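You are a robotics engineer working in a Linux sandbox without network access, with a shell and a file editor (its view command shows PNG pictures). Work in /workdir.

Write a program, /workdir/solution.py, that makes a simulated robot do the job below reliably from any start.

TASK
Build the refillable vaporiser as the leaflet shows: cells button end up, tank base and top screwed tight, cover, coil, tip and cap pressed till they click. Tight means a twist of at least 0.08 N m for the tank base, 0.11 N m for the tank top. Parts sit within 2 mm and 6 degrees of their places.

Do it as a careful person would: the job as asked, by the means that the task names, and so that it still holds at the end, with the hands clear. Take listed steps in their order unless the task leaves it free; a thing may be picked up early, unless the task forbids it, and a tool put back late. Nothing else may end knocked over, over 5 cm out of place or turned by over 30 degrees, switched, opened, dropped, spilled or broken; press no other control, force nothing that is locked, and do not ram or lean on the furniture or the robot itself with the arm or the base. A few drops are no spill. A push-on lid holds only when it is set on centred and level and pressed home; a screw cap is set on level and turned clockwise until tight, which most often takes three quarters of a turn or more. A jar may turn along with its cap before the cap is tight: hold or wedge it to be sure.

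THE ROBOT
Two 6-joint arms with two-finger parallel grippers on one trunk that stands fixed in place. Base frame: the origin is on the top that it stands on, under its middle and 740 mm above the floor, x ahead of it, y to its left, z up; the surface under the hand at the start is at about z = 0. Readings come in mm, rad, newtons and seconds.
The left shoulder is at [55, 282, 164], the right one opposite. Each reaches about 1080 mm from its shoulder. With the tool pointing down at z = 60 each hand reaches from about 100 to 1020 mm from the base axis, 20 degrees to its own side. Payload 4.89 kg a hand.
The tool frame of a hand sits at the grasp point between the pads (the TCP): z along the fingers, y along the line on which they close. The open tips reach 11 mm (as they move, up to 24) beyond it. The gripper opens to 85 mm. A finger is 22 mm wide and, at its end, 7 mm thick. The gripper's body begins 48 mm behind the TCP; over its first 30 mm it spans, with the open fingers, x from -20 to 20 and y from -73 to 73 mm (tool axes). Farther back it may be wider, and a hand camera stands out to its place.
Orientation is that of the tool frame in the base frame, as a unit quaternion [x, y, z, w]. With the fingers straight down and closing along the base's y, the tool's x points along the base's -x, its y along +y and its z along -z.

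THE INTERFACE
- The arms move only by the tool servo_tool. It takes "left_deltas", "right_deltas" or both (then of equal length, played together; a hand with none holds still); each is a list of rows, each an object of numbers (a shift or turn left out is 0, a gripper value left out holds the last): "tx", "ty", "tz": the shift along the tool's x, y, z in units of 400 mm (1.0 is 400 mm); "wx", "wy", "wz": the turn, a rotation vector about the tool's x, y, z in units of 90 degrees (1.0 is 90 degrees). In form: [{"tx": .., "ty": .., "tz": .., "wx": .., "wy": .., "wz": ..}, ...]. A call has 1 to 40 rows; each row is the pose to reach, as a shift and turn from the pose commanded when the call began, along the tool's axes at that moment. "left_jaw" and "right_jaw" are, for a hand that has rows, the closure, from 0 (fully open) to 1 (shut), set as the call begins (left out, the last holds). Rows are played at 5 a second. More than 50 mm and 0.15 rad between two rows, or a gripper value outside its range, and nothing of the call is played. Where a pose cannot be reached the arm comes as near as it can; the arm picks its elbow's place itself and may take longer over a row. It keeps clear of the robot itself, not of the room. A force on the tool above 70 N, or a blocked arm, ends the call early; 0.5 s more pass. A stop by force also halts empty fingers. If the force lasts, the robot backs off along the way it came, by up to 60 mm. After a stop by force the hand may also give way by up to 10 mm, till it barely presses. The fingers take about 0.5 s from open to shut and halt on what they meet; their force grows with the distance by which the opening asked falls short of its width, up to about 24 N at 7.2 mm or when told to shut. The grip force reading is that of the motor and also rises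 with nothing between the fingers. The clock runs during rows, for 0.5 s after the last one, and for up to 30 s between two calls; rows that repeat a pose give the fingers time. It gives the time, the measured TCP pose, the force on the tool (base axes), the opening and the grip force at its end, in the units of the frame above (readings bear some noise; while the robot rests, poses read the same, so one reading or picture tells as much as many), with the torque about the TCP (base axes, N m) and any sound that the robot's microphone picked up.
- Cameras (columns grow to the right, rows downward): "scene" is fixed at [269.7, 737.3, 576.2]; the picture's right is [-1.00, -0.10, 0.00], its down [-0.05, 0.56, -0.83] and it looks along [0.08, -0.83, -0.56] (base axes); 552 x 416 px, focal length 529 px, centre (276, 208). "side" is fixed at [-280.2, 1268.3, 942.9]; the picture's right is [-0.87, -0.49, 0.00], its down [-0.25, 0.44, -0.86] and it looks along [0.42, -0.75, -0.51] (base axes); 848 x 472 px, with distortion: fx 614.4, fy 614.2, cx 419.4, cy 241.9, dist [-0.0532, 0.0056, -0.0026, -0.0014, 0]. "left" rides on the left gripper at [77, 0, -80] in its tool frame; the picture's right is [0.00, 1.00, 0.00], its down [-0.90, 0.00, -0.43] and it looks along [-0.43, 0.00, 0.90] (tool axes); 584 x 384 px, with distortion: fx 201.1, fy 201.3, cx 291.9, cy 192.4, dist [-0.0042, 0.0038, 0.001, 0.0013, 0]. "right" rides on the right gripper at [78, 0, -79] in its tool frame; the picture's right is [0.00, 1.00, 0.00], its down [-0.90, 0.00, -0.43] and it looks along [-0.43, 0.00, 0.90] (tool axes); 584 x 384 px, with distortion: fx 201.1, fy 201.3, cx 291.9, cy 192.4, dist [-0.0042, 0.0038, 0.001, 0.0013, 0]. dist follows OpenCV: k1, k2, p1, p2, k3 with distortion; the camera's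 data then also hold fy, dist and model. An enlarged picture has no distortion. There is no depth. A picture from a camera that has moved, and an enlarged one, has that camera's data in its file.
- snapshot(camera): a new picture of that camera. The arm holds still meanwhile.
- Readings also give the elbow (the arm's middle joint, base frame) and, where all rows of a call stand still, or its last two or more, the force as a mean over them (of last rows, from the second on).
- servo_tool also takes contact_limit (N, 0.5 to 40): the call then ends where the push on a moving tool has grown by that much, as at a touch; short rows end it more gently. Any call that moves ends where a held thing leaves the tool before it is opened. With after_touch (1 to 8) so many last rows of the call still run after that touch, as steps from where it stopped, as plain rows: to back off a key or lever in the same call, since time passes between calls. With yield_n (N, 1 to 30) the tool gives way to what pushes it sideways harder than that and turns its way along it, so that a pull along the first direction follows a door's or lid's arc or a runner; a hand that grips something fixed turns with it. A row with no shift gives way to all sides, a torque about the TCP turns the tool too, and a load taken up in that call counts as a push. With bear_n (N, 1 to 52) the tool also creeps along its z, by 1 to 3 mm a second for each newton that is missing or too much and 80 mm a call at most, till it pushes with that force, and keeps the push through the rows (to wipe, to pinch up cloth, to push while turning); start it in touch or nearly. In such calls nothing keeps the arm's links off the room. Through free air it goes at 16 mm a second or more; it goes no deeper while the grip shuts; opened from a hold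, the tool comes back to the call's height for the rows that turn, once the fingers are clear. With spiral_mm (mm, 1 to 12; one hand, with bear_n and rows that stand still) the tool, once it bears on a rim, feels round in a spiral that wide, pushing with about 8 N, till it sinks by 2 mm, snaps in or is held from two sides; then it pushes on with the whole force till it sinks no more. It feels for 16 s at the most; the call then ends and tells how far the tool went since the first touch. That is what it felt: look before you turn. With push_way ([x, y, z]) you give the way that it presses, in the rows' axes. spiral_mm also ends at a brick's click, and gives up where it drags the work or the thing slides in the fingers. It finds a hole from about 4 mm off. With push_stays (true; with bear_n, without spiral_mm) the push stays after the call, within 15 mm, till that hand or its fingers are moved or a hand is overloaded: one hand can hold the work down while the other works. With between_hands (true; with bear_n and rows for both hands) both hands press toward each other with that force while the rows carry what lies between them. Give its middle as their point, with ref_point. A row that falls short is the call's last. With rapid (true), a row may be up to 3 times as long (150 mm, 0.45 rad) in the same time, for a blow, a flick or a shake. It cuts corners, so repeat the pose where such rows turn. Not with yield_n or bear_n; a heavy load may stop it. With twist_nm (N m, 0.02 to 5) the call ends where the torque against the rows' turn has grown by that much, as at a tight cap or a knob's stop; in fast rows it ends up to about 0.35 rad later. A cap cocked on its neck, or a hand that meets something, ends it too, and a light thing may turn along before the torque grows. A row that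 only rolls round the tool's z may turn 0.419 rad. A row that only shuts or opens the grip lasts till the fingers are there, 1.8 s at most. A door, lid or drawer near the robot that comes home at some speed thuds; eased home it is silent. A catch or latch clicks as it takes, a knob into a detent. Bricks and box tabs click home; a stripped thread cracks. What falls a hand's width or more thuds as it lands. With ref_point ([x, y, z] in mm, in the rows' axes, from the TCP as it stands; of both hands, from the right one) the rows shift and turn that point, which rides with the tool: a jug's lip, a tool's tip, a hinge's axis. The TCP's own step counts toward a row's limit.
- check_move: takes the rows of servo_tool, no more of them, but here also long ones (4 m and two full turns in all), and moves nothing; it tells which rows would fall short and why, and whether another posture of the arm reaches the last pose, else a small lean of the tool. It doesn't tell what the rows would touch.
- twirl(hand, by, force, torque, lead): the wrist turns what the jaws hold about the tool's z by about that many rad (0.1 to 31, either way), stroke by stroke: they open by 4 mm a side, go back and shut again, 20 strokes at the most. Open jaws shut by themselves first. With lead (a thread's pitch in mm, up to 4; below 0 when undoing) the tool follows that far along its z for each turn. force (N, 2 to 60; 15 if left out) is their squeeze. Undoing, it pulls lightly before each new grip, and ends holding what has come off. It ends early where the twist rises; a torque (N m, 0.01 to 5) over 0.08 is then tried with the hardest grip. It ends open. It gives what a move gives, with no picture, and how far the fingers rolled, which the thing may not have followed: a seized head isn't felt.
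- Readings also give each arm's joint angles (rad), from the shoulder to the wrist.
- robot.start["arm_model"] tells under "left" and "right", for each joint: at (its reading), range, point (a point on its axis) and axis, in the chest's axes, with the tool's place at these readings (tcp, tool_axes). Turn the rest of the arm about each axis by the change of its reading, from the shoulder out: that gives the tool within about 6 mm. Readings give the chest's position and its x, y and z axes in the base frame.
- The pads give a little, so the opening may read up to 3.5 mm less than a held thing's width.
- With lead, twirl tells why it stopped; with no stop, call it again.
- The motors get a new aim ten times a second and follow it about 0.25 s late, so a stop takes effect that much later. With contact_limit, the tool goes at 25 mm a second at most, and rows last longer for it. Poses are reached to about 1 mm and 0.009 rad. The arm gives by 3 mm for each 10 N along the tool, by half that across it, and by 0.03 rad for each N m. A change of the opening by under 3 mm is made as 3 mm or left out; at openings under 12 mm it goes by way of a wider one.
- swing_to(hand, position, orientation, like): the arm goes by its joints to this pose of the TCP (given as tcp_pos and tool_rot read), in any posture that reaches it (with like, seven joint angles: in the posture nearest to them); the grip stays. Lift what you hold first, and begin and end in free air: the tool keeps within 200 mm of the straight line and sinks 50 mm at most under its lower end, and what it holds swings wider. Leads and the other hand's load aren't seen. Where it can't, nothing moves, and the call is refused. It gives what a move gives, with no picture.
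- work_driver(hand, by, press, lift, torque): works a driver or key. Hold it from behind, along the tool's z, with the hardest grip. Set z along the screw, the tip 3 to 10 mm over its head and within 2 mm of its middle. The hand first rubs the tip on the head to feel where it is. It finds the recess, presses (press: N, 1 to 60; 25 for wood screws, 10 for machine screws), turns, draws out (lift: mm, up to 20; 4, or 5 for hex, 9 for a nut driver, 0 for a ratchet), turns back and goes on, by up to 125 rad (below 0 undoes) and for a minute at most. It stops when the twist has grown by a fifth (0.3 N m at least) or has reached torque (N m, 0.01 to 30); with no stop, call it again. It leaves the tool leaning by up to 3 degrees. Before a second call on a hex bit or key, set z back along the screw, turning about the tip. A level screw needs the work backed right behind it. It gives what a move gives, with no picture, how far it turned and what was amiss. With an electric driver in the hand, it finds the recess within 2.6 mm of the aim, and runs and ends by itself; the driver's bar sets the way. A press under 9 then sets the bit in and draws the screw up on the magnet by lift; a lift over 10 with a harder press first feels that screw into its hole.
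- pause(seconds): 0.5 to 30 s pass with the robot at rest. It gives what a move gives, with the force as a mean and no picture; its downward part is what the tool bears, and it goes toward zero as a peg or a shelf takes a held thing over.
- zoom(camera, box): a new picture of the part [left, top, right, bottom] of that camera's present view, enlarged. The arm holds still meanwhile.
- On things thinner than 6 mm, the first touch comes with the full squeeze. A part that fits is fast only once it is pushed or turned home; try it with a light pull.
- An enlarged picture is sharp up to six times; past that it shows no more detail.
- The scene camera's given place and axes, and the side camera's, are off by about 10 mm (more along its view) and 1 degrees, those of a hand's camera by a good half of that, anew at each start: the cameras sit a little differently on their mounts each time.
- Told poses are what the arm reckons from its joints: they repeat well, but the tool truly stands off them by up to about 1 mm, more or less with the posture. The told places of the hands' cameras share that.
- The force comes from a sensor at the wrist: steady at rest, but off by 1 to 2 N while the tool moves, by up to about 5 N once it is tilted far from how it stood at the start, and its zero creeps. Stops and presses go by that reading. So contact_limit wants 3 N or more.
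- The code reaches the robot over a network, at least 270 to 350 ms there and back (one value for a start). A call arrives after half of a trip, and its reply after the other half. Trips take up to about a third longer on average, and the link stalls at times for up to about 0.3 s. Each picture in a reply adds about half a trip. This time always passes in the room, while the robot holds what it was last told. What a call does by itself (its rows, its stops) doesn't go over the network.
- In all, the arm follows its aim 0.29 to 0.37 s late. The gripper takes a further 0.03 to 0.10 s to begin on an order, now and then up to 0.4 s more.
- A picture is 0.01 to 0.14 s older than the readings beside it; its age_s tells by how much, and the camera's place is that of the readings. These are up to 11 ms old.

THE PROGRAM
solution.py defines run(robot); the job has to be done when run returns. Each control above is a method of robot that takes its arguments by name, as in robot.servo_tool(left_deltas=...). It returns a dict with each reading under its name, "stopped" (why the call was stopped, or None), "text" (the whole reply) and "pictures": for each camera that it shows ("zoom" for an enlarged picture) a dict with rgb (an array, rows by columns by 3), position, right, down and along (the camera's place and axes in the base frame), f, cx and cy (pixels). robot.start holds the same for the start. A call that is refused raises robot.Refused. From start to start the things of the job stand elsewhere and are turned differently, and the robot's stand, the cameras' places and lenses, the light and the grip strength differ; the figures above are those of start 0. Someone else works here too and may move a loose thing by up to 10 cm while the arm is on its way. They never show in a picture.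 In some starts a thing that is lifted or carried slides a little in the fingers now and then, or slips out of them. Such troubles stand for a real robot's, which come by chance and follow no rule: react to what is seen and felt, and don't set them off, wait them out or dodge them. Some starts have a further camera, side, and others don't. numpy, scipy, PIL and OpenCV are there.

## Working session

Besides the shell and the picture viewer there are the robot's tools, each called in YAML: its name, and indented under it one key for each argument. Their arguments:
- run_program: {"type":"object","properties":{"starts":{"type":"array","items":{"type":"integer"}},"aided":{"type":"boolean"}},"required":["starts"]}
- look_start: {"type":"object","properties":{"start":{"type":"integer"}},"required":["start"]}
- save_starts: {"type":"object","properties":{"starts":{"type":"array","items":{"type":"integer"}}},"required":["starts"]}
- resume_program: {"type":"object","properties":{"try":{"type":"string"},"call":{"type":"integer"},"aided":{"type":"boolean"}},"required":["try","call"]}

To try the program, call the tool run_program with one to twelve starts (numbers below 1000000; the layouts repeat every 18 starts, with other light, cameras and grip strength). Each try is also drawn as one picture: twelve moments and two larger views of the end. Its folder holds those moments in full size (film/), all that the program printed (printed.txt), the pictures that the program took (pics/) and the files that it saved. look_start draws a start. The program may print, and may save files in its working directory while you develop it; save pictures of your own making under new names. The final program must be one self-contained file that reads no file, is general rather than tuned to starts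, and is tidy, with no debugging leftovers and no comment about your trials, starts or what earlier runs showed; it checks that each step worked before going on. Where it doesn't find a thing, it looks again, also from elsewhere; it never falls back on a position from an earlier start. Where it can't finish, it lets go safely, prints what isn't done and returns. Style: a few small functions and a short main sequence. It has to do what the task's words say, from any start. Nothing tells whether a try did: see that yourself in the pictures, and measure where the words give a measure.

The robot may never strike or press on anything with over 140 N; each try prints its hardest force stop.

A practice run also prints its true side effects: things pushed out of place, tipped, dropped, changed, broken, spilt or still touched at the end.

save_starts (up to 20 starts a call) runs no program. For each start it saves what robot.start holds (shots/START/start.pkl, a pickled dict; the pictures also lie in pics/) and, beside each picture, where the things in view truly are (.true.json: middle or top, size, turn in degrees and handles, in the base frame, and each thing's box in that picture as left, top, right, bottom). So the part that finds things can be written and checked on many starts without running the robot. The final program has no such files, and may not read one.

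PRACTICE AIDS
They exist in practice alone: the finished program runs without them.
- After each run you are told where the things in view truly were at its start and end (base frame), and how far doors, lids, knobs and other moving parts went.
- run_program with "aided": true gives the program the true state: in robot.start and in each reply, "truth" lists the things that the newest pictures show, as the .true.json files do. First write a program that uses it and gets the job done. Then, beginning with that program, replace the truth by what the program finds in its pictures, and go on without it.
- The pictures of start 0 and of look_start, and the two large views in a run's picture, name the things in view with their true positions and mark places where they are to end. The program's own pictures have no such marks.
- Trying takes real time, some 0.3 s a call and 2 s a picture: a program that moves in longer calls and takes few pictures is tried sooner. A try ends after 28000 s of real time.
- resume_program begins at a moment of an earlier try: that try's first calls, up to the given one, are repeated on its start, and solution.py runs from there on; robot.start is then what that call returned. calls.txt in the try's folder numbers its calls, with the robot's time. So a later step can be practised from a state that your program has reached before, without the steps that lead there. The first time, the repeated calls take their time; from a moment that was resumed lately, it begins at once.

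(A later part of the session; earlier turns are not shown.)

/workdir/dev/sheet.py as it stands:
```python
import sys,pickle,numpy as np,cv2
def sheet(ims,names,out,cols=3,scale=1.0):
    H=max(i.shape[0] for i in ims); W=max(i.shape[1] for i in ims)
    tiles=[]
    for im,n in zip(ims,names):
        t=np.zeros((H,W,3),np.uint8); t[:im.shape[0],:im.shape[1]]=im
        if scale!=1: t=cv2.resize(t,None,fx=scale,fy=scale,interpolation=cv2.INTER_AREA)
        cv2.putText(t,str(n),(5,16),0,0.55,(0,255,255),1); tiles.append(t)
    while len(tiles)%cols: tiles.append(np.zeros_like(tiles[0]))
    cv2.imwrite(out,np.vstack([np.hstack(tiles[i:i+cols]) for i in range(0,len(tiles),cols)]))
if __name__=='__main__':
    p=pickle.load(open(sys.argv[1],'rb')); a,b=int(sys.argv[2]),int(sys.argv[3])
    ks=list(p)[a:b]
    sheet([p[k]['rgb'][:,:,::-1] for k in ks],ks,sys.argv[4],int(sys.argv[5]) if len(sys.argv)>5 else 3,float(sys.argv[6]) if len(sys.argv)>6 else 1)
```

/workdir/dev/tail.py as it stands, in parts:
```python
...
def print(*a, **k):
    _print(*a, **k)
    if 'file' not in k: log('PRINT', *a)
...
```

```bash
cd /workdir; for d in runs/048_*; do echo $d; awk '/^TAMP body cover/{f=1;next} /^[A-Z]/{f=0} f&&/bear|contact/{print}' $d/log.txt | cut -c1-120; done; sed -n 560,660p runs/048_start78/log.txt | grep -v "identify\|search\|fit k" | cut -c1-150 | head -50
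```

```text
runs/048_start74
   #146 t285 l9 contact=4 p 247.7 126.2 100.8 F -0.2 0.4 1.3 Tz 0.0 w 0.0 33.3 stopped in row 8 changed by as much as wa
   #147 t288 l8 bear=12 p 247.8 126.2 100.8 F -2.8 2.3 12.2 Tz -0.01 w 0.0 33.0 
   #151 t294 l10 contact=4 p 248.8 126.9 101 F 0.2 0.3 0.5 Tz -0.01 w 0.0 32.9 stopped in row 9 changed by as much as wa
   #152 t297 l8 bear=12 p 248.9 126.9 101 F -2.4 2.2 11.6 Tz -0.01 w 0.0 32.9 
runs/048_start76
   #172 t341 l9 contact=4 p 356.9 3.7 101.2 F 0.1 -1 0.5 Tz 0.02 w 0.0 24.9 stopped in row 8 changed by as much as was a
   #173 t343 l8 bear=12 p 357.3 3.5 100.9 F 0 0.4 9.9 Tz 0.02 w 0.0 22.7 
   #174 t346 l8 bear=20 p 357.4 3.6 99.6 F -3.3 5.9 20.5 Tz 0.02 w 0.0 22.9 heard: snap
runs/048_start78
   #223 t478 l10 contact=4 p 488.3 -215 101.1 F -0.5 0.6 1.8 Tz 0.01 w 0.0 38.8 stopped in row 9 changed by as much as w
   #224 t481 l8 bear=12 p 488.3 -215.4 100.7 F -1.1 3.3 11.9 Tz 0.01 w 0.0 39.5 
   #225 t484 l8 bear=20 p 488.4 -214.9 99.6 F -4.1 5 19.7 Tz -0.05 w 0.0 39.9 heard: snap
runs/048_start79
   #255 t493 l9 contact=4 p 145.1 14.7 101.6 F 0.6 -0.7 2.3 Tz 0.03 w 0.0 25.6 stopped in row 7 changed by as much as wa
   #256 t496 l8 bear=12 p 145.3 14.4 101.4 F -0.3 1.1 11.9 Tz 0.03 w 0.0 21.9 
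   #257 t498 l8 bear=20 p 145.4 14.2 100.6 F -2.2 3.3 21.2 Tz 0.05 w 0.0 21.6 heard: snap
runs/048_start81
   #259 t617 l9 contact=4 p 20.5 -220.7 101 F 0.4 -0.3 1.1 Tz 0.01 w 0.0 30.0 stopped in row 8 changed by as much as was
   #260 t619 l8 bear=12 p 20.7 -220.6 99.7 F -0.1 2.5 11.4 Tz 0.01 w 0.0 31.0 heard: snap
runs/048_start84
   #147 t284 l9 contact=4 p 262.4 8.5 101 F 0.5 0.3 0.9 Tz 0.0 w 0.0 26.8 stopped in row 7 changed by as much as was ask
   #148 t287 l8 bear=12 p 262.7 8.5 99.8 F -1.5 2.4 11.3 Tz 0.04 w 0.0 23.0 heard: snap
runs/048_start86
   #167 t357 l9 contact=4 p 446.6 284.6 101.1 F 0 0 1 Tz 0.0 w 0.0 25.5 stopped in row 8 changed by as much as was asked
   #168 t360 l8 bear=12 p 446.9 284.7 100.9 F -2.3 0.2 11.2 Tz 0.01 w 0.0 24.6 
   #169 t362 l8 bear=20 p 446.7 284.9 99.8 F -5.4 0.2 19.4 Tz 0.04 w 0.0 24.9 heard: snap
runs/048_start88
   #191 t390 l9 contact=4 p 168.7 131.6 101.1 F 0.1 0.9 0.7 Tz -0.02 w 0.0 25.2 stopped in row 8 changed by as much as w
   #192 t392 l8 bear=12 p 168.8 131.4 100.7 F -2.5 3.1 12.1 Tz 0.03 w 0.0 24.7 
   #193 t395 l8 bear=20 p 168.8 131.6 99.8 F -3.9 4.9 20.6 Tz 0.01 w 0.0 25.1 heard: snap
   #480 t1086 l8  p 471.4 -176.9 111.7 F -0.2 0 0.7 Tz 0.0 w 36.8 0.2 
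   #481 t1088 l2 jaw=16 p 471.6 -176.8 111.8 F -0.4 0.8 1.2 Tz -0.01 w 24.8 39.8 
   #482 t1092 l14 bear=9 twist=0.07 p 471.8 -177.3 111.3 F -1.7 2.6 9 Tz 0.01 w 24.8 40.2 
   #483 t1093 l2  p 471.8 -177.3 111.3 F -0.1 0.6 0.7 Tz 0.01 w 24.8 39.0 
   #484 t1095 l2 jaw=37 p 471.8 -177.3 111.2 F -0.2 0.7 0.4 Tz -0.01 w 36.8 0.1 
   #485 t1096 l2  p 471.8 -177.3 111.3 F -0.2 0.5 0.5 Tz 0.0 w 36.8 0.2 
   #486 t1099 l8  p 471.8 -177.2 111 F -0.3 0.3 1.1 Tz -0.01 w 36.8 0.1 
   #487 t1101 l2 jaw=16 p 471.7 -177.2 111.1 F -1.3 0.5 1.5 Tz -0.01 w 24.8 40.4 
   #488 t1105 l14 bear=9 twist=0.07 p 471.7 -177 111.1 F -2.1 1.3 9.3 Tz 0.0 w 24.8 40.4 
   #489 t1106 l2  p 471.7 -177 111.1 F -0.8 -0.2 1 Tz -0.02 w 24.8 40.5 
   #490 t1108 l2 jaw=37 p 471.7 -177 111 F -1.1 0 0.5 Tz -0.01 w 36.8 0.0 
   #491 t1110 l2  p 471.7 -177 111 F -0.9 0.1 0.4 Tz 0.0 w 36.8 0.0 
   #492 t1111 l3  p 471.7 -177 111 F -0.9 0 0.5 Tz -0.01 w 36.8 0.1 
   #493 t1113 l2 jaw=16 p 471.7 -176.9 111.1 F -1.1 0.3 0.8 Tz -0.01 w 24.8 39.9 
   #494 t1114 l3 bear=9 twist=0.07 p 471.7 -176.9 111.1 F -2.3 2 9.1 Tz -0.01 w 24.8 39.5 
   #495 t1116 l2  p 471.7 -176.9 111.1 F -1.4 0.6 3.1 Tz 0.0 w 24.8 39.7 
   #496 t1118 l2 jaw=37 p 471.7 -176.9 111.1 F -0.8 0 0.3 Tz 0.0 w 36.8 0.0 
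   #497 t1119 l2  p 471.7 -176.9 111 F -0.8 -0.3 0.5 Tz 0.0 w 36.8 0.1 
   #498 t1121 l3  p 471.7 -176.9 111.1 F -0.8 0.1 0.4 Tz 0.0 w 36.8 0.1 
   #499 t1123 l2 jaw=16 p 471.6 -176.8 111.2 F -1.1 0.5 0.6 Tz 0.0 w 24.8 39.9 
   #500 t1124 l3 bear=9 twist=0.07 p 471.6 -176.9 111.2 F -2.5 1.6 8.6 Tz 0.0 w 24.8 39.7 
   #501 t1126 l2  p 471.6 -176.9 111.2 F -1.2 0.4 2.8 Tz -0.01 w 24.8 39.7 
   #502 t1128 l2 jaw=37 p 471.6 -176.7 109.9 F -0.8 0.2 0.5 Tz 0.0 w 36.8 0.0 
   #503 t1129 l2  p 471.7 -176.8 109.9 F -0.9 0.5 0.5 Tz 0.0 w 36.8 0.1 
   #504 t1130 l2  p 471.4 -176.4 110.9 F -0.3 0.5 0.6 Tz -0.01 w 36.8 0.0 
   #505 t1132 l3  p 471.3 -176.4 110.9 F -0.5 0.5 0.4 Tz 0.0 w 36.8 0.2 
   #506 t1134 l2 jaw=16 p 471.3 -176.4 110.9 F -0.8 0.3 0.4 Tz -0.01 w 24.8 39.6 
   #507 t1136 l3 bear=9 twist=0.07 p 471.3 -176.5 110.9 F -2.2 2 9 Tz 0.0 w 24.8 39.1 
   #508 t1137 l2  p 471.3 -176.5 110.9 F -0.5 0.3 0.7 Tz -0.01 w 24.8 39.2 
   #509 t1139 l2 jaw=37 p 471.4 -176.5 110.9 F -0.5 0.6 0.2 Tz -0.01 w 36.8 0.1 
   #510 t1140 l2  p 471.3 -176.5 110.9 F -0.6 0.4 0.3 Tz 0.01 w 36.8 0.1 
   #511 t1142 l3  p 471.3 -176.5 110.9 F -0.3 0.3 0.2 Tz -0.01 w 36.8 0.1 
   #512 t1144 l2 jaw=16 p 471.2 -176.4 111 F -0.9 1.2 0.4 Tz -0.01 w 24.8 39.6 
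   #513 t1145 l3 bear=9 twist=0.07 p 471.3 -176.5 111 F -3.3 6 8.7 Tz -0.01 w 24.8 39.9 
   #514 t1147 l2  p 471.3 -176.5 111 F -1 1.3 2.3 Tz -0.01 w 24.8 39.7 
   #515 t1148 l2 jaw=37 p 471.6 -176.9 110 F -0.2 0.5 0.7 Tz 0.0 w 36.8 0.0 
   #516 t1150 l2  p 471.6 -176.9 110.1 F -0.4 0.5 0.5 Tz 0.01 w 36.8 0.0 
   #517 t1151 l2  p 471.3 -176.8 110.9 F -0.3 0.5 0.3 Tz -0.01 w 36.8 0.1 
   #518 t1153 l3  p 471.3 -176.8 110.9 F -0.4 0.6 0.4 Tz -0.01 w 36.8 0.1 
   #519 t1155 l2 jaw=16 p 471.3 -176.7 111 F -0.8 0.8 1.1 Tz -0.02 w 24.8 39.5 
   #520 t1156 l3 bear=9 twist=0.07 p 471.3 -176.7 111 F -1.9 2.3 9 Tz -0.01 w 24.8 39.5 
   #521 t1158 l2  p 471.3 -176.7 111 F -0.9 1 3.1 Tz -0.02 w 24.8 40.0 
   #522 t1160 l2 jaw=37 p 471.2 -176.6 110.4 F -0.5 0.9 0.6 Tz -0.01 w 36.8 0.1 
   #523 t1161 l2  p 471.2 -176.6 110.5 F -0.4 0.6 0.5 Tz -0.01 w 36.8 0.0 
   #524 t1163 l3  p 471.2 -176.7 110.5 F -0.4 1 0.6 Tz -0.01 w 36.8 0.1 
   #525 t1164 l2 jaw=16 p 471.1 -176.7 110.6 F -1.3 0.9 0.8 Tz -0.01 w 24.8 39.6 
   #526 t1166 l3 bear=9 twist=0.07 p 471.1 -176.7 110.5 F -2.6 2.4 8.7 Tz -0.01 w 24.8 40.1 
   #527 t1167 l2  p 471.1 -176.7 110.6 F -1.6 1.4 2.6 Tz -0.02 w 24.8 39.1 
   #528 t1169 l2 jaw=37 p 471.4 -176.7 109.5 F -0.1 0.6 0.5 Tz 0.0 w 36.8 0.1 
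   #529 t1170 l2  p 471.6 -176.6 110.4 F -0.2 0.3 1 Tz -0.01 w 36.8 0.1 
```

```bash
cd /workdir; grep -h -c "heard" runs/04[0-8]*/log.txt | tr '\n' ' '; echo; grep "heard" runs/0[2-4]*/log.txt | grep -v "bear=" | grep -v thud | cut -c1-200; grep -h -o "heard: .*" runs/0*/log.txt | cut -c1-40 | sort | uniq -c; ls runs/048_start74; grep -n "^14[0-3]\b" runs/048_start74/calls.txt | cut -c1-300
```

```text
0 4 4 4 6 4 4 0 2 4 4 5 4 1 4 4 3 4 3 5 4 4 4 4 4 6 5 4 4 4 4 
runs/048_start74/log.txt:   #142 t278 l2 jaw=44 p 247.7 126.4 89.3 F -0.1 -0.2 0.5 Tz 0.01 w 43.9 0.2 heard: snap
    154 heard: snap
      6 heard: snap | hardest press of base, tru
      2 heard: snap | stops so far: 1
      1 heard: snap | stops so far: 4, the harde
     11 heard: thud
      1 heard: thud | stopped in row 10 the held
      2 heard: thud | stopped in row 11 the held
      1 heard: thud | stopped in row 15 the held
      1 heard: thud | stopped in row 21 the held
      1 heard: thud | stopped in row 26 the held
      1 heard: thud | stopped in row 31 the held
      2 heard: thud | stopped in row 6 the held 
      4 heard: thud | stopped in row 7 the held 
calls.txt
film
film.png
k000_inspect_body_64.jpg
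k001_inspect_body_66.jpg
k002_sight_seat_body_68.jpg
k003_sight_seat_body_68.jpg
k004_inspect_first_cell_70.jpg
k005_inspect_first_cell_72.jpg
k006_still_there_first_cell_75.jpg
k007_still_there_first_cell_77.jpg
k008_sight_hold_first_cell_78.jpg
k009_sight_hold_first_cell_78.jpg
k010_still_there_body_82.jpg
k011_sight_hold_first_cell_83.jpg
k012_sight_hold_first_cell_83.jpg
k013_sight_seat_body_96.jpg
k014_sight_seat_body_96.jpg
k015_inspect_second_cell_98.jpg
k016_inspect_second_cell_100.jpg
k017_still_there_second_cell_103.jpg
k018_still_there_second_cell_105.jpg
k019_sight_hold_second_cell_106.jpg
k020_sight_hold_second_cell_106.jpg
k021_still_there_body_110.jpg
k022_sight_hold_second_cell_111.jpg
k023_sight_hold_second_cell_111.jpg
k024_sight_seat_body_124.jpg
k025_sight_seat_body_124.jpg
k026_inspect_cover_126.jpg
k027_inspect_cover_128.jpg
k028_still_there_cover_131.jpg
k029_still_there_cover_133.jpg
k030_sight_hold_cover_134.jpg
k031_sight_hold_cover_134.jpg
k032_still_there_body_138.jpg
k033_sight_hold_cover_139.jpg
k034_sight_hold_cover_139.jpg
k035_sight_seat_body_157.jpg
k036_sight_seat_body_157.jpg
k037_inspect_tank_base_159.jpg
k038_inspect_tank_base_161.jpg
k039_still_there_tank_base_164.jpg
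k040_inspect_body_202.jpg
k041_inspect_body_204.jpg
k042_sight_seat_body_206.jpg
k043_sight_seat_body_206.jpg
k044_inspect_tank_base_208.jpg
k045_inspect_tank_base_210.jpg
k046_still_there_tank_base_213.jpg
k047_still_there_tank_base_215.jpg
k048_sight_hold_tank_base_216.jpg
k049_sight_hold_tank_base_216.jpg
k050_sight_hold_tank_base_220.jpg
k051_sight_hold_tank_base_220.jpg
k052_sight_seat_body_226.jpg
k053_sight_seat_body_226.jpg
k054_inspect_tank_base_228.jpg
k055_inspect_tank_base_230.jpg
k056_still_there_tank_base_233.jpg
k057_still_there_tank_base_235.jpg
k058_sight_hold_tank_base_236.jpg
k059_sight_hold_tank_base_236.jpg
k060_sight_hold_tank_base_240.jpg
k061_sight_hold_tank_base_240.jpg
k062_sight_seat_body_246.jpg
k063_sight_seat_body_246.jpg
k064_inspect_tank_base_248.jpg
k065_inspect_tank_base_250.jpg
k066_still_there_tank_base_253.jpg
k067_still_there_tank_base_255.jpg
k068_sight_hold_tank_base_256.jpg
k069_sight_hold_tank_base_256.jpg
k070_still_there_body_260.jpg
k071_sight_hold_tank_base_261.jpg
k072_sight_hold_tank_base_261.jpg
k073_inspect_body_311.jpg
k074_inspect_body_313.jpg
k075_sight_seat_body_315.jpg
k076_sight_seat_body_315.jpg
k077_inspect_air_ring_317.jpg
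k078_inspect_air_ring_319.jpg
k079_still_there_air_ring_322.jpg
k080_still_there_air_ring_324.jpg
k081_sight_hold_air_ring_325.jpg
k082_sight_hold_air_ring_325.jpg
k083_still_there_body_329.jpg
k084_sight_hold_air_ring_330.jpg
k085_sight_hold_air_ring_330.jpg
k086_sight_seat_body_343.jpg
k087_sight_seat_body_343.jpg
k088_inspect_coil_345.jpg
k089_inspect_coil_347.jpg
k090_still_there_coil_350.jpg
k091_still_there_coil_352.jpg
k092_sight_hold_coil_353.jpg
k093_sight_hold_coil_353.jpg
k094_sight_hold_coil_357.jpg
k095_sight_hold_coil_357.jpg
k096_sight_seat_body_363.jpg
k097_sight_seat_body_363.jpg
k098_inspect_coil_365.jpg
k099_inspect_coil_367.jpg
k100_still_there_coil_370.jpg
k101_still_there_coil_372.jpg
k102_sight_hold_coil_373.jpg
k103_sight_hold_coil_373.jpg
k104_still_there_body_377.jpg
k105_sight_hold_coil_378.jpg
k106_sight_hold_coil_378.jpg
k107_sight_seat_body_425.jpg
k108_sight_seat_body_425.jpg
k109_inspect_seal_ring_427.jpg
k110_inspect_seal_ring_429.jpg
k111_still_there_seal_ring_432.jpg
k112_still_there_seal_ring_434.jpg
k113_sight_hold_seal_ring_435.jpg
k114_sight_hold_seal_ring_435.jpg
k115_still_there_body_439.jpg
k116_sight_hold_seal_ring_440.jpg
k117_sight_hold_seal_ring_440.jpg
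k118_sight_seat_body_460.jpg
k119_sight_seat_body_460.jpg
k120_inspect_tube_462.jpg
k121_inspect_tube_464.jpg
k122_still_there_tube_467.jpg
k123_still_there_tube_469.jpg
k124_sight_hold_tube_470.jpg
k125_sight_hold_tube_470.jpg
k126_still_there_body_474.jpg
k127_sight_hold_tube_475.jpg
k128_sight_hold_tube_475.jpg
k129_sight_seat_body_488.jpg
k130_sight_seat_body_488.jpg
k131_inspect_tank_top_490.jpg
k132_inspect_tank_top_492.jpg
k133_still_there_tank_top_495.jpg
k134_still_there_tank_top_497.jpg
k135_sight_hold_tank_top_498.jpg
k136_sight_hold_tank_top_498.jpg
k137_sight_hold_tank_top_502.jpg
k138_sight_hold_tank_top_502.jpg
k139_sight_seat_body_508.jpg
k140_sight_seat_body_508.jpg
k141_inspect_tank_top_510.jpg
k142_inspect_tank_top_512.jpg
k143_still_there_tank_top_515.jpg
k144_still_there_tank_top_517.jpg
k145_sight_hold_tank_top_518.jpg
k146_sight_hold_tank_top_518.jpg
k147_still_there_body_522.jpg
k148_sight_hold_tank_top_523.jpg
k149_sight_hold_tank_top_523.jpg
k150_inspect_body_600.jpg
k151_inspect_body_602.jpg
k152_sight_seat_body_604.jpg
k153_sight_seat_body_604.jpg
k154_inspect_drip_tip_606.jpg
k155_inspect_drip_tip_608.jpg
k156_still_there_drip_tip_611.jpg
k157_still_there_drip_tip_613.jpg
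k158_sight_hold_drip_tip_614.jpg
k159_sight_hold_drip_tip_614.jpg
k160_sight_hold_drip_tip_618.jpg
k161_sight_hold_drip_tip_618.jpg
k162_sight_seat_body_624.jpg
k163_sight_seat_body_624.jpg
k164_inspect_drip_tip_626.jpg
k165_inspect_drip_tip_628.jpg
k166_still_there_drip_tip_631.jpg
k167_still_there_drip_tip_633.jpg
k168_sight_hold_drip_tip_634.jpg
k169_sight_hold_drip_tip_634.jpg
k170_still_there_body_638.jpg
k171_sight_hold_drip_tip_639.jpg
k172_sight_hold_drip_tip_639.jpg
k173_sight_seat_body_654.jpg
k174_sight_seat_body_654.jpg
k175_inspect_dust_cap_656.jpg
k176_inspect_dust_cap_658.jpg
k177_still_there_dust_cap_661.jpg
k178_still_there_dust_cap_663.jpg
k179_sight_hold_dust_cap_664.jpg
k180_sight_hold_dust_cap_664.jpg
k181_still_there_body_668.jpg
k182_sight_hold_dust_cap_669.jpg
k183_sight_hold_dust_cap_669.jpg
log.txt
meta.pkl
pics
printed.txt
solution.py
140:140 272.5 s servo_tool
141:141 276.0 s servo_tool
142:142 277.6 s servo_tool
143:143 279.3 s servo_tool
```

```bash
cd /workdir; sed -n 296,480p runs/048_start78/log.txt | grep -v "identify\|search\|fit k\|jaw=85" | cut -c1-170 | head -90
```

```text
   #241 t516 l2 jaw=16 p 75.4 -222.1 39.6 F 0.3 -0.1 1 Tz 0.0 w 24.8 40.0 
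   #242 t518 l4  p 75.6 -221.7 68.3 F -0.4 0.3 0.6 Tz -0.01 w 24.8 38.9 
LAY body tank base cpu 165
   #243 t520 l19  p 185.3 -234.4 175.3 F -0.4 0.3 0.8 Tz -0.01 w 15.6 0.0 heard: thud | stopped in row 7 the held thing left the tool
PRINT Setback: the left arm fell short: stopped in row 7 (left hand): the held thing left the tool; the commanded pose is now the measured one
RECOVER body cpu 165
   #244 t522 l2 jaw=37 p 185.5 -234.3 175.1 F -0.7 0.1 0.9 Tz -0.01 w 36.8 0.1 
   #245 t524 l4  p 185.2 -234.4 215.7 F -0.2 0.3 0.5 Tz -0.02 w 36.8 0.1 
FIND_PARTS cpu 165
INSPECT body cpu 203
   #281 t607 l40 jaw=45 p 446.2 -135.2 214.1 F -0.6 0.1 0.7 Tz 0.0 w 45.2 0.1 
   #282 t609 l3 jaw=45 p 451.9 -137.1 211.7 F -0.4 0 1 Tz 0.01 w 45.2 0.0 
   #284 t612 l6 jaw=45 p 493.2 -231.4 185 F 0.6 0.2 1.4 Tz 0.01 w 45.2 0.0 
  measure k[61, 62] body 0:0.77 0:0.52 0:0.33 0:0.17 0:0.23 [ 481.2 -200.5    0. ] yaw 113.4 z[0.0, 0.0, 1.0] (vs truth@285 [0.2 0.5 0. ] tilt 0 yaw 113.0)
SIGHT_SEAT body tank base cpu 210
   #286 t621 l6 jaw=45 p 459.6 -108 211.7 F 0.4 -0.1 0.9 Tz 0.01 w 45.2 0.0 
  grasp building=False pitch -55>35 w 30.0 at [ 158.7 -204.9   23.6] yaw 27
INSPECT tank base cpu 212
   #288 t627 l13 jaw=45 p 209.2 -177.1 150.5 F -0.1 0.3 0.8 Tz 0.0 w 45.2 0.0 
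   #290 t631 l8 jaw=45 p 117.7 -224.3 123.6 F 0.6 0.7 1 Tz 0.0 w 45.2 0.2 
  measure k[65, 66] tank base 103:0.48 90:0.25 103:0.48 0:0.23 90:0.24 90:0.18 103:0.17 103:0.49 [ 134.8 -216.8   17.8] yaw -151.6 z[0.857, 0.464, -0.225] (vs truth@291 [
   #292 check_move every row is in reach
  grasp building=False pitch -55>35 w 30.0 at [ 158.  -204.3   23.6] yaw 28
TAKE cpu 217
   #293 t639 l13 jaw=42 p 186.6 -188.4 66.3 F 1.7 -0.5 2.6 Tz -0.14 w 42.4 0.0 
STILL_THERE tank base cpu 217
   #295 t643 l10 contact=5 p 163.5 -201.6 33.7 F 0.5 -0.7 5.1 Tz -0.15 w 42.4 0.0 stopped in row 9 changed by as much as was asked
STILL_THERE tank base cpu 217
PRINT Setback: the fingers met something on their way to the tank base
RECOVER body cpu 217
   #297 t646 l4  p 164.4 -201.1 72.9 F 1.9 -0.6 2 Tz -0.16 w 42.4 0.2 
FIND_PARTS cpu 217
INSPECT body cpu 257
   #333 t730 l40 jaw=45 p 452.9 -136.8 211.9 F -0.2 0.7 0.3 Tz 0.0 w 45.2 0.1 
   #334 t731 l1 jaw=45 p 452.9 -137.6 211.8 F 0.1 0.5 0.7 Tz 0.0 w 45.2 0.2 
   #336 t734 l6 jaw=45 p 493.3 -232.2 185.3 F -0.6 0.9 1.1 Tz 0.0 w 45.2 0.1 
  measure k[69, 70] body 0:0.78 0:0.55 0:0.30 0:0.27 [ 481.  -200.5    0. ] yaw 113.4 z[0.0, 0.0, 1.0] (vs truth@337 [-0.   0.5  0. ] tilt 0 yaw 113.0)
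SIGHT_SEAT body tank base cpu 263
   #338 t744 l13 jaw=45 p 494.7 -111.7 211.5 F 0.1 0.4 1.1 Tz 0.0 w 45.2 0.1 
  grasp building=True pitch -0>0 w 25.0 at [ 149.3 -210.3   39.6] yaw -45
INSPECT tank base cpu 265
   #340 t751 l21 jaw=45 p 199 -258.5 149.9 F -0.5 1.4 0.7 Tz -0.01 w 45.2 0.0 
   #342 t754 l6 jaw=45 p 126.4 -185.8 124.5 F -0.3 0.7 1.1 Tz -0.01 w 45.2 0.0 
  measure k[73, 74] tank base 103:0.53 103:0.53 103:0.56 0:0.24 90:0.24 103:0.28 90:0.24 21:0.27 [ 135.3 -217.1   17.8] yaw -151.5 z[0.856, 0.466, -0.225] (vs truth@343 [
   #344 check_move every row is in reach
  grasp building=False pitch 35>-55 w 30.0 at [ 155.8 -205.9   30. ] yaw -151
TAKE cpu 270
   #345 t765 l19 jaw=42 p 176.5 -195.4 68.9 F 1 0 2 Tz -0.04 w 42.4 0.1 
STILL_THERE tank base cpu 271
   #347 t768 l9 contact=5 p 159.6 -204.2 37.1 F 0.3 0.2 4.5 Tz -0.03 w 42.4 0.2 stopped in row 9 changed by as much as was asked
STILL_THERE tank base cpu 271
PRINT Setback: the fingers met something on their way to the tank base
RECOVER body cpu 271
   #349 t771 l4  p 159.8 -203.6 76.9 F 1.3 1 1.9 Tz 0.0 w 42.4 0.0 
FIND_PARTS cpu 271
INSPECT body cpu 307
   #385 t854 l40 jaw=45 p 439 -133.3 216.1 F -0.6 0.2 0.3 Tz 0.0 w 45.2 0.0 
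   #386 t857 l6 jaw=45 p 451.7 -136.9 211.5 F 0 0.5 1.4 Tz 0.01 w 45.2 0.1 
   #388 t860 l6 jaw=45 p 493.5 -231 184.9 F -0.2 0.5 1.3 Tz 0.0 w 45.2 0.0 
  measure k[77, 78] body 0:0.72 0:0.52 0:0.30 0:0.20 [ 481.3 -200.2    0. ] yaw 113.4 z[0.0, 0.0, 1.0] (vs truth@389 [0.3 0.8 0. ] tilt 0 yaw 113.0)
SIGHT_SEAT body tank base cpu 313
   #390 t868 l6 jaw=45 p 459.9 -107.3 211.4 F -0.2 0 1.1 Tz -0.01 w 45.2 0.1 
  grasp building=False pitch -0>0 w 30.0 at [ 145.7 -211.5   32.1] yaw -153
INSPECT tank base cpu 316
   #392 t881 l39 jaw=45 p 86.6 -241.7 150 F 0.3 0.2 1.2 Tz -0.01 w 45.2 0.1 
   #394 t884 l8 jaw=45 p 178.9 -196.1 122.9 F -0.9 0.3 1 Tz 0.01 w 45.2 0.0 
  measure k[81, 82] tank base 103:0.62 90:0.26 0:0.29 103:0.62 21:0.27 21:0.25 90:0.28 21:0.28 [ 135.  -217.    17.8] yaw -151.7 z[0.858, 0.462, -0.225] (vs truth@395 [0.
   #396 check_move every row is in reach
  grasp building=False pitch -0>0 w 30.0 at [ 145.5 -211.4   32.1] yaw -152
TAKE cpu 321
   #397 t891 l6 jaw=42 p 145.9 -210.8 68.7 F 0.4 0.6 1.2 Tz 0.0 w 42.0 0.0 
STILL_THERE tank base cpu 321
   #399 t894 l8 contact=5 p 146.2 -211.3 33.9 F -0.2 1 4.4 Tz 0.01 w 42.0 0.9 
STILL_THERE tank base cpu 321
SIGHT_HOLD tank base cpu 321
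   #402 t897 l2 jaw=21 p 146 -211.6 34.2 F -0.2 -0.9 6.5 Tz -0.02 w 29.6 39.9 
   #403 t899 l5  p 145.8 -211.1 66.9 F -0.9 0.3 -0.4 Tz -0.03 w 29.6 39.7 
PUT_DOWN cpu 322
   #404 t904 l12  p 237.3 -0.5 63.7 F -0.5 0.4 1 Tz 0.02 w 29.6 39.1 
SIGHT_HOLD tank base cpu 323
  slide 1.0
   #406 t907 l7 contact=4 p 237.4 -0.6 40.2 F -0.5 0.1 1.1 Tz 0.0 w 29.6 39.0 
   #407 t910 l14 contact=3 p 237.5 -0.3 33.8 F -0.7 0.2 1.6 Tz 0.01 w 29.6 39.2 stopped in row 9 changed by as much as was asked
   #408 t912 l2 jaw=42 p 237.5 -0.3 33.7 F -0.6 0.6 1.5 Tz 0.01 w 42.4 0.0 
   #409 t914 l5  p 236.8 -0.4 68.5 F -0.8 0.6 0.7 Tz -0.02 w 42.4 0.1 
SIGHT_SEAT body tank base cpu 324
   #410 t925 l37 jaw=45 p 460.4 -110 209.8 F -1.1 0.9 0.9 Tz -0.01 w 45.6 0.0 
  grasp building=False pitch 35>-55 w 30.0 at [247.    3.7  29.2] yaw -157
INSPECT tank base cpu 327
   #412 t937 l40 jaw=45 p 185.3 -33.5 152.7 F -0.1 -0.3 0.8 Tz 0.0 w 45.6 0.0 
```

```bash
cd /workdir; cp solution.py dev/sol_048.py; cat > solution.py <<'E'
import re
def run(robot):
    def show(tag, r):
        print(tag, r['left_tcp_pos'], r['left_contact_force'], re.findall('heard.*', r['text']), [(t['name'], t['centre'], t.get('tilt')) for t in r.get('truth') or [] if 'cover' in t['name']])
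    show('start', robot.start)
    show('down', robot.servo_tool(left_deltas=[{'tz': k * 2 / 400} for k in range(1, 22)], contact_limit=4))
    for f in (12, 20, 30, 40, 50):
        show(f, robot.servo_tool(left_deltas=[{}] * 8, bear_n=f))
    show('up', robot.servo_tool(left_deltas=[{'tz': -.1}, {'tz': -.2}]))
    show('look', robot.snapshot(camera='left'))
E
grep -n "k065\|k066" -m2 runs/048_start78/log.txt | cut -c1-50; grep "measure k\[65" runs/048_start78/log.txt | cut -c100-300; sed -n 300,345p runs/048_start78/log.txt | grep "identify" | cut -c1-200; python - <<'E'
import sys,glob,cv2
sys.path.insert(0,'/workdir/dev')
from sheet import sheet
fs=[glob.glob(f'/workdir/runs/048_start78/k{k:03d}_*')[0] for k in (65,66,67,68,75,76)]
sheet([cv2.imread(f) for f in fs],[f.split('/')[-1] for f in fs],'/tmp/a.png',3,1)
E
```

```text
134.8 -216.8   17.8] yaw -151.6 z[0.857, 0.464, -0.225] (vs truth@291 [-0.1  0.3  0.3] tilt 102 yaw -55.0)
  identify body 0.20 [ 481.1 -200.2    0. ] yaw 114.0 z[0.0, 0.0, 1.0] (vs truth@280 [0.1 0.8 0. ] tilt 0 yaw 113.0)
  identify seal ring 0.53 [ 284.2 -231.1   14. ] yaw 0.0 z[0.0, 0.0, 1.0] (vs truth@280 [ 0.2 -0.1 -0.2] tilt 0 yaw -90.0)
  identify air ring 0.30 [ 284.4 -178.4   14. ] yaw 0.0 z[0.0, 0.0, 1.0] (vs truth@280 [0.4 0.6 0.5] tilt 0 yaw -90.0)
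  identify dust cap 0.45 [ 168.3 -229.8    0. ] yaw 0.0 z[0.0, 0.0, 1.0] (vs truth@280 [0.3 0.2 0. ] tilt 0 yaw 141.0)
  identify coil 0.16 [ 222.7 -136.1    6. ] yaw -163.8 z[-0.96, -0.28, 0.0] (vs truth@280 [ 0.8 -0.8  0. ] tilt 90 yaw -84.0)
  identify drip tip 0.36 [201.5 -99.5   7.5] yaw 0.0 z[1.0, 0.0, 0.0] (vs truth@280 [ 0.5 -0.5 -0.5] tilt 90 yaw -180.0)
  identify tank top 0.34 [350.8   4.3   0. ] yaw 0.0 z[0.0, 0.0, 1.0] (vs truth@280 [-0.2  0.3  0. ] tilt 0 yaw 111.0)
  identify tank base 0.18 [ 135.3 -217.    17.8] yaw -152.8 z[0.866, 0.446, -0.225] (vs truth@280 [ 0.5 -0.2  0.3] tilt 102 yaw -55.0)
  identify tube 0.35 [257.1 114.8   0. ] yaw 0.0 z[0.0, 0.0, 1.0] (vs truth@280 [0.1 0.8 0. ] tilt 0 yaw -103.0)
  identify body 0.28 [ 481.3 -200.8    0. ] yaw 113.2 z[0.0, 0.0, 1.0] (vs truth@285 [0.3 0.2 0. ] tilt 0 yaw 113.0)
  identify tank base 0.14 [ 134.7 -216.6   17.8] yaw -152.1 z[0.861, 0.456, -0.225] (vs truth@291 [-0.2  0.4  0.3] tilt 102 yaw -55.0)
```

resume_program:
  try: "048_start74"
  call: 155
  aided: true

```text
start 74: the program crashed; ended at 322 s after 8 calls; force stops 0; side effects: none; picture: runs/049_start74/film.png
truly, at the start (base frame, mm): vaporiser body middle [256.0, 112.0, 38.0], turned -58.0 degrees; battery cell middle [272.0, 200.0, 33.0], turned 115.0 degrees; battery cell middle [408.0, 95.0, 33.0], turned -95.0 degrees; air ring middle [334.0, -79.0, 17.0], turned -90.0 degrees; seal ring middle [334.0, -131.0, 16.0], turned -90.0 degrees; tank tube middle [470.0, 67.0, 13.0], turned -39.0 degrees; cell cover middle [447.0, -12.0, 8.0], turned 94.0 degrees; tank base middle [352.0, -220.0, 15.0], turned -71.0 degrees; heating coil middle [300.0, 27.0, 6.0], turned -60.0 degrees; tank top middle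 [574.0, -209.0, 12.0], turned -86.0 degrees; drip tip middle [364.0, 141.0, 8.0], turned -123.0 degrees; dust cap middle [274.0, -237.0, 7.0], turned 28.0 degrees; leaflet middle [614.0, 41.0, 133.0], turned -89.0 degrees; dosing plunger middle [384.0, 406.0, 63.0], turned -90.0 degrees; dosing plunger middle [384.0, 450.0, 63.0], turned -90.0 degrees; dosing plunger middle [384.0, 494.0, 63.0], turned -90.0 degrees
truly, at the end (base frame, mm): vaporiser body middle [257.0, 112.0, 38.0], turned -58.0 degrees; battery cell middle [255.0, 116.0, 39.0], turned 147.0 degrees; battery cell middle [242.0, 136.0, 39.0], turned -94.0 degrees; air ring middle [334.0, -79.0, 17.0], turned -90.0 degrees; seal ring middle [334.0, -131.0, 16.0], turned -90.0 degrees; tank tube middle [470.0, 67.0, 13.0], turned -39.0 degrees; cell cover middle [248.0, 126.0, 69.0], turned 122.0 degrees; tank base middle [352.0, -220.0, 15.0], turned -71.0 degrees; heating coil middle [300.0, 27.0, 6.0], turned -60.0 degrees; tank top middle [574.0, -209.0, 12.0], turned -86.0 degrees; drip tip middle [364.0, 141.0, 8.0], turned -123.0 degrees; dust cap middle [274.0, -237.0, 7.0], turned 28.0 degrees; dosing plunger middle [384.0, 406.0, 63.0], turned -90.0 degrees; thumb nut middle [294.0, 415.0, 9.0], turned -90.0 degrees; dosing plunger middle [384.0, 450.0, 63.0], turned -90.0 degrees; leaflet middle [614.0, 41.0, 133.0], turned -89.0 degrees
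start [247.5, 127.2, 136.7] [0.1, 0.3, -0.4] [] [('cell cover', [248.0, 126.0, 69.0], 0)]
down [247.8, 126.8, 101.0] [0.5, 0.1, 0.8] [] [('cell cover', [248.0, 126.0, 69.0], 0)]
12 [247.9, 126.8, 101.0] [-2.5, 2.3, 11.7] [] [('cell cover', [248.0, 126.0, 69.0], 0)]
20 [248.0, 126.7, 100.9] [-4.0, 3.6, 20.0] [] [('cell cover', [248.0, 126.0, 69.0], 0)]
30 [248.2, 126.6, 100.9] [-6.2, 5.2, 28.6] [] [('cell cover', [248.0, 126.0, 69.0], 0)]
40 [248.3, 126.5, 100.8] [-8.2, 6.9, 39.8] [] [('cell cover', [248.0, 126.0, 69.0], 0)]
50 [248.6, 126.6, 100.7] [-7.0, 4.9, 50.0] [] [('cell cover', [248.0, 126.0, 69.0], 0)]
up [247.5, 127.8, 162.8] [0.3, 0.2, -0.5] [] [('cell cover', [248.0, 126.0, 69.0], 0)]
Traceback (most recent call last):
  File "solution.py", line 10, in run
    show('look', robot.snapshot(camera='left'))
    ~~~~^^^^^^^^^^^^^^^^^^^^^^^^^^^^^^^^^^^^^^^
  File "solution.py", line 4, in show
    print(tag, r['left_tcp_pos'], r['left_contact_force'], re.findall('heard.*', r['text']), [(t['name'], t['centre'], t.get('tilt')) for t in r.get('truth') or [] if 'cover' in t['name']])
               ~^^^^^^^^^^^^^^^^
KeyError: 'left_tcp_pos'
```

View /tmp/a.png

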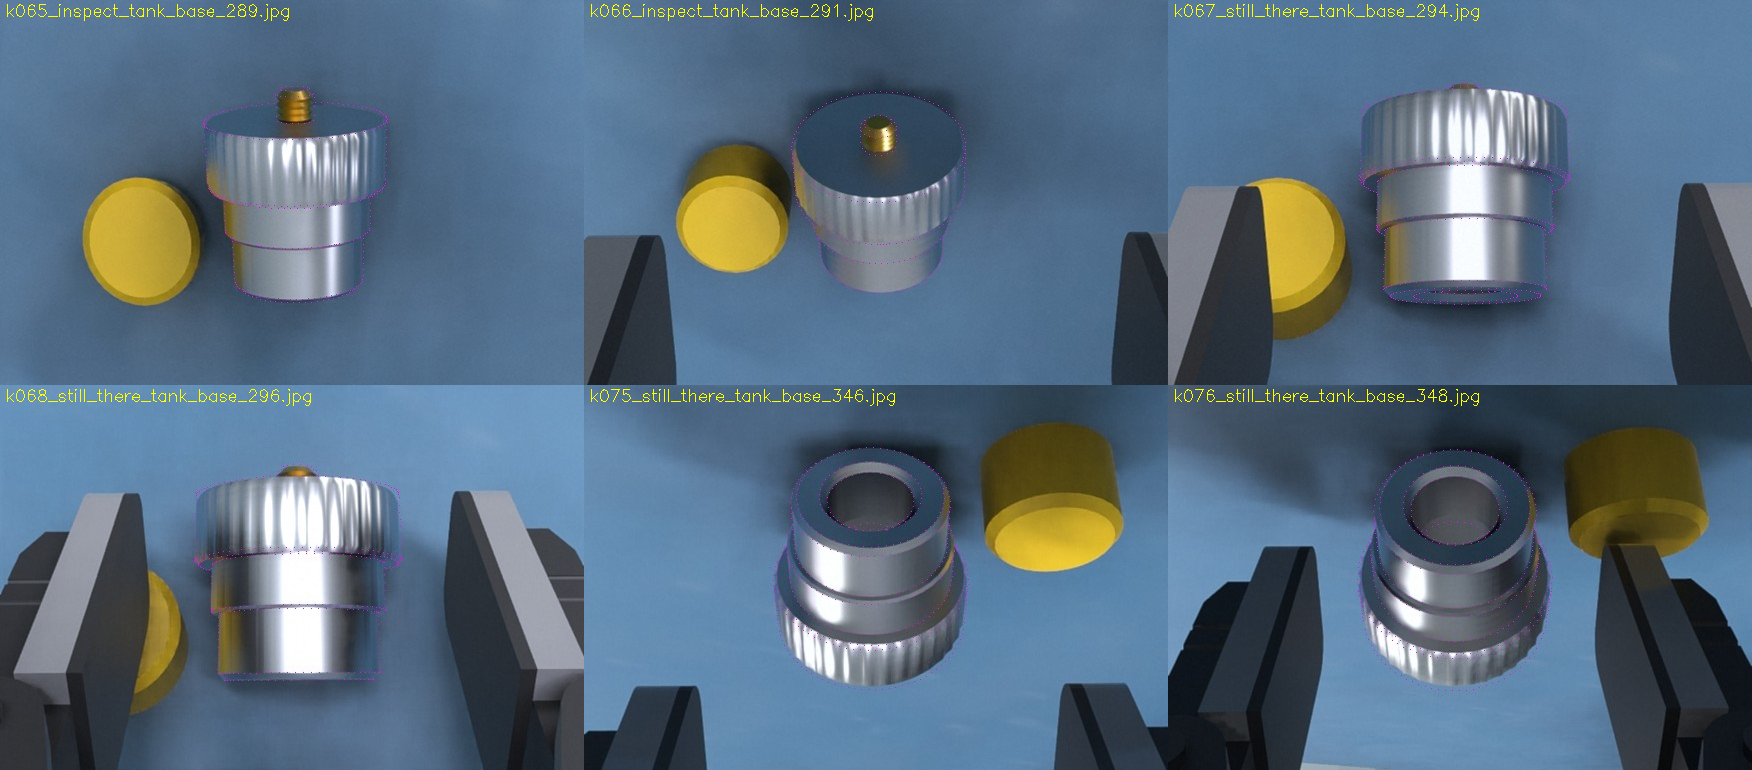

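```bash
cd /workdir; cp dev/sol_048.py solution.py; sed -n 500,562p runs/048_start78/log.txt | grep -v "identify\|search\|fit k\|jaw=85" | cut -c1-130 | tail -32; sed -n 636,700p runs/048_start78/log.txt | grep -v "identify\|search\|fit k\|jaw=85" | cut -c1-130 | head -32; cat dev/c7.py
```

```text
SCREW body tank base cpu 342
   #452 t1027 l18 bear=9 twist=0.07 p 471.2 -177 114.3 F -2.2 3.1 8.5 Tz 0.02 w 24.8 44.0 
   #453 t1028 l2  p 471.3 -177 114.3 F -1 1.5 3.2 Tz -0.02 w 24.8 44.0 
   #454 t1030 l2 jaw=37 p 470.9 -177 113.3 F -0.2 0.7 0.8 Tz 0.0 w 36.8 0.0 
   #455 t1031 l2  p 471 -177 113.3 F -0.1 0.5 0.9 Tz 0.01 w 36.8 0.0 
   #456 t1034 l8  p 471.1 -177.1 113.2 F 0.1 0.9 1.1 Tz 0.0 w 36.8 0.1 
   #457 t1036 l2 jaw=16 p 471 -177.1 113.3 F -0.5 1 2 Tz 0.0 w 24.8 40.1 
   #458 t1040 l14 bear=9 twist=0.07 p 470.8 -176.8 112.9 F -1.9 1.8 9.6 Tz 0.01 w 24.8 40.2 
   #459 t1041 l2  p 470.8 -176.8 112.9 F 0.2 0 1.4 Tz 0.0 w 24.8 39.4 
   #460 t1043 l2 jaw=37 p 470.9 -176.8 112.9 F 0 0 1 Tz 0.0 w 36.8 0.0 
   #461 t1044 l2  p 470.9 -176.8 112.8 F -0.2 0 1 Tz -0.01 w 36.8 0.0 
   #462 t1047 l8  p 471 -177.3 113 F 0 0.2 1.4 Tz -0.02 w 36.8 0.1 
   #463 t1049 l2 jaw=16 p 470.9 -177.2 113.1 F 0 0.4 0.9 Tz -0.02 w 24.8 39.7 
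   #464 t1053 l14 bear=9 twist=0.07 p 471.1 -177 112.8 F -3.3 4.6 9.2 Tz 0.0 w 24.8 39.5 
   #465 t1054 l2  p 471.2 -177 112.8 F -0.5 -0.1 0.6 Tz 0.0 w 24.8 39.2 
   #466 t1056 l2 jaw=37 p 471.2 -177 112.8 F -0.4 -0.3 0.3 Tz -0.01 w 36.8 0.0 
   #467 t1057 l2  p 471.2 -177 112.8 F -0.5 0 0.3 Tz -0.01 w 36.8 0.0 
   #468 t1060 l8  p 471.2 -177.6 112.7 F -0.7 0.4 0.3 Tz -0.01 w 36.8 0.1 
   #469 t1062 l2 jaw=16 p 471.3 -177.5 112.8 F -0.4 0.9 1.7 Tz 0.01 w 24.8 39.9 
   #470 t1066 l14 bear=9 twist=0.07 p 471 -177 112.5 F -2.8 5.7 9.8 Tz 0.01 w 24.8 40.0 
   #471 t1067 l2  p 471 -177 112.6 F -0.5 0.9 1 Tz -0.02 w 24.8 39.5 
   #472 t1069 l2 jaw=37 p 471.1 -177 112.5 F -0.6 0.4 0.8 Tz -0.01 w 36.8 0.1 
   #473 t1070 l2  p 471 -177 112.5 F -0.5 0.2 0.7 Tz -0.01 w 36.8 0.0 
   #474 t1073 l8  p 471.5 -177.5 112.4 F 0 0.5 1.2 Tz 0.0 w 36.8 0.1 
   #475 t1075 l2 jaw=16 p 471.6 -177.3 112.5 F -0.1 0.7 1.2 Tz -0.01 w 24.8 40.3 
   #476 t1078 l14 bear=9 twist=0.07 p 471.3 -176.8 111.8 F -2.3 4.9 7.9 Tz 0.0 w 24.8 40.5 
   #477 t1080 l2  p 471.3 -176.8 111.8 F -0.3 0.5 1.4 Tz -0.02 w 24.8 40.3 
   #478 t1082 l2 jaw=37 p 471.3 -176.8 111.8 F -0.1 0 1.1 Tz 0.0 w 36.8 0.1 
   #479 t1083 l2  p 471.3 -176.8 111.8 F -0.3 0.3 0.9 Tz -0.01 w 36.8 0.1 
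   #480 t1086 l8  p 471.4 -176.9 111.7 F -0.2 0 0.7 Tz 0.0 w 36.8 0.2 
   #481 t1088 l2 jaw=16 p 471.6 -176.8 111.8 F -0.4 0.8 1.2 Tz -0.01 w 24.8 39.8 
   #482 t1092 l14 bear=9 twist=0.07 p 471.8 -177.3 111.3 F -1.7 2.6 9 Tz 0.01 w 24.8 40.2 
   #556 t1218 l3 bear=9 twist=0.07 p 471.4 -176.5 111.3 F -1.6 2.6 9.4 Tz -0.01 w 24.8 39.5 
   #557 t1220 l2  p 471.4 -176.5 111.3 F -0.1 0.6 1.5 Tz -0.01 w 24.8 40.0 
   #558 t1221 l2 jaw=37 p 471.4 -176.5 111.2 F 0 0.8 1.1 Tz -0.01 w 36.8 0.0 
   #559 t1223 l2  p 471.4 -176.5 111.3 F 0.3 0.7 1.1 Tz -0.01 w 36.8 0.1 
PRINT Setback: the tank base doesn't get tight
RECOVER body cpu 344
   #560 t1225 l4  p 471.2 -176.8 151.1 F -0.3 0.5 0.6 Tz -0.01 w 36.8 0.0 
INSPECT body cpu 344
   #561 t1232 l23 jaw=45 p 453.1 -137.9 211.5 F 0 0.5 0.6 Tz 0.0 w 44.9 0.0 
   #563 t1235 l5 jaw=45 p 493.3 -232.2 184.7 F -0.2 1 0.6 Tz -0.01 w 44.9 0.0 
  measure k[110, 111] body 0:0.61 0:0.38 0:0.39 0:0.25 [ 481.  -199.7    0. ] yaw 112.5 z[0.0, 0.0, 1.0] (vs truth@564 [-0.   0.3 
FASTEN body tank base cpu 348
SIGHT_SEAT body tank base cpu 348
   #565 t1242 l6 jaw=45 p 460.7 -107.2 211.8 F 0 0.2 1.3 Tz -0.01 w 44.9 0.1 
   #567 t1245 l6 jaw=43 p 470.5 -176.5 144.6 F 0.3 1.2 1.2 Tz 0.01 w 44.9 0.0 
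   #568 t1248 l9 contact=4 p 470.6 -176.4 114.4 F -0.1 0.6 1.4 Tz 0.01 w 44.9 0.0 
SCREW body tank base cpu 350
   #569 t1250 l3  p 470.6 -176.4 114.4 F 0 0.7 1.3 Tz 0.01 w 44.9 0.0 
   #570 t1252 l2 jaw=16 p 470.7 -176.4 116.3 F -0.4 1.8 5.8 Tz 0.01 w 22.0 28.7 
   #571 t1254 l14 bear=9 twist=0.07 p 470.7 -176.7 116.4 F -0.7 0.8 2.4 Tz -0.11 w 22.0 27.3 stopped in row 5 the torque grew by t
   #572 t1255 l2  p 470.8 -176.6 116.4 F -0.5 -0.1 1.7 Tz -0.03 w 22.0 27.5 
   #573 t1257 l2 jaw=37 p 470.8 -176.6 116.3 F 0 0.7 1.2 Tz 0.0 w 37.2 0.0 
   #574 t1259 l2  p 470.8 -176.6 116.3 F -0.2 1.1 0.9 Tz 0.0 w 37.2 0.0 
   #575 t1260 l3  p 470.8 -176.6 116.3 F -0.2 0.7 0.9 Tz -0.01 w 37.2 0.1 
TIGHTEN tank base cpu 351
   #576 t1262 l0 seconds=0.5 p 470.8 -176.6 116.3 F -0.1 0.8 1.1 Tz -0.02 w 37.2 0.0 
   #577 t1264 l2 jaw=16 p 470.7 -176.4 116.5 F -0.4 0.7 1.2 Tz 0.0 w 22.0 24.7 
   #578 t1266 l3 bear=13 p 470.8 -176.4 116.4 F -2.2 2.7 13.1 Tz 0.12 w 22.0 25.1 
   #579 t1268 l3 bear=14 p 470.8 -176.7 116.4 F -3.8 2.2 13.2 Tz 0.18 w 22.0 29.9 
   #580 t1270 l2  p 470.8 -176.7 116.4 F -1.7 1 3.4 Tz 0.12 w 22.0 29.5 
   #581 t1271 l2 jaw=37 p 470.8 -176.4 115 F -0.3 0.5 0.5 Tz 0.0 w 37.2 0.2 
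   #582 t1272 l2  p 470.8 -176.5 115.1 F -0.4 0.5 0.6 Tz -0.01 w 37.2 0.1 
exec(open('/workdir/dev/lib.py').read())
def resurvey(run,which,nbuilt):
    b,L,V,F=loadrun(run); M=pickle.load(open(f'/workdir/runs/{run}/meta.pkl','rb'))
    ids=[m for m in M if m.get('identify')=='find_parts']; groups={}
    for m in ids: groups.setdefault(tuple(m['views']),[]).append(m)
    ns,ms=list(groups.items())[which]; views=[V[n] for n in ns]
    body,*parts=make_kit()
    for p in parts[:nbuilt]: body.absorb(p)
    b.parts=[body]+parts[nbuilt:]
    for p in b.parts:
        m=[m for m in ms if m['part']==p.name]; p.place=m[0]['result'][0] if m and m[0]['result'][1]>.06 else None
    chart_room(b,views); chart_clutter(b,views); b.level=0; L.joints=ASIDE
    return b,L,V,views
def heightmap(b):
    H=np.zeros((200,330))
    for x,y,z in b.clutter:
        i,j=int((x+120)/4),int((y+700)/4)
        if 0<=i<200 and 0<=j<330: H[i,j]=max(H[i,j],z+15)
    im=cv2.applyColorMap(np.uint8(np.clip(H*1.8,0,255)),cv2.COLORMAP_TURBO); im[H==0]=255
    for p in b.parts:
        if p.place is not None:
            for x,y,z in p.outposts(p.place): im[int((x+120)/4),int((y+700)/4)]=0
    return cv2.resize(im[::-1,::-1],None,fx=3,fy=3,interpolation=0)
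if __name__=='__main__':
    b,L,V,views=resurvey('025_start6',2,2); a=heightmap(b)
    n0=len(b.clutter); b.clutter=b.clutter[~(table_behind([V[344],V[346]],b.clutter)>.5)]; print(n0,len(b.clutter))
    cv2.imwrite('/tmp/a.png',np.vstack([a[100:520],heightmap(b)[100:520]]))
```

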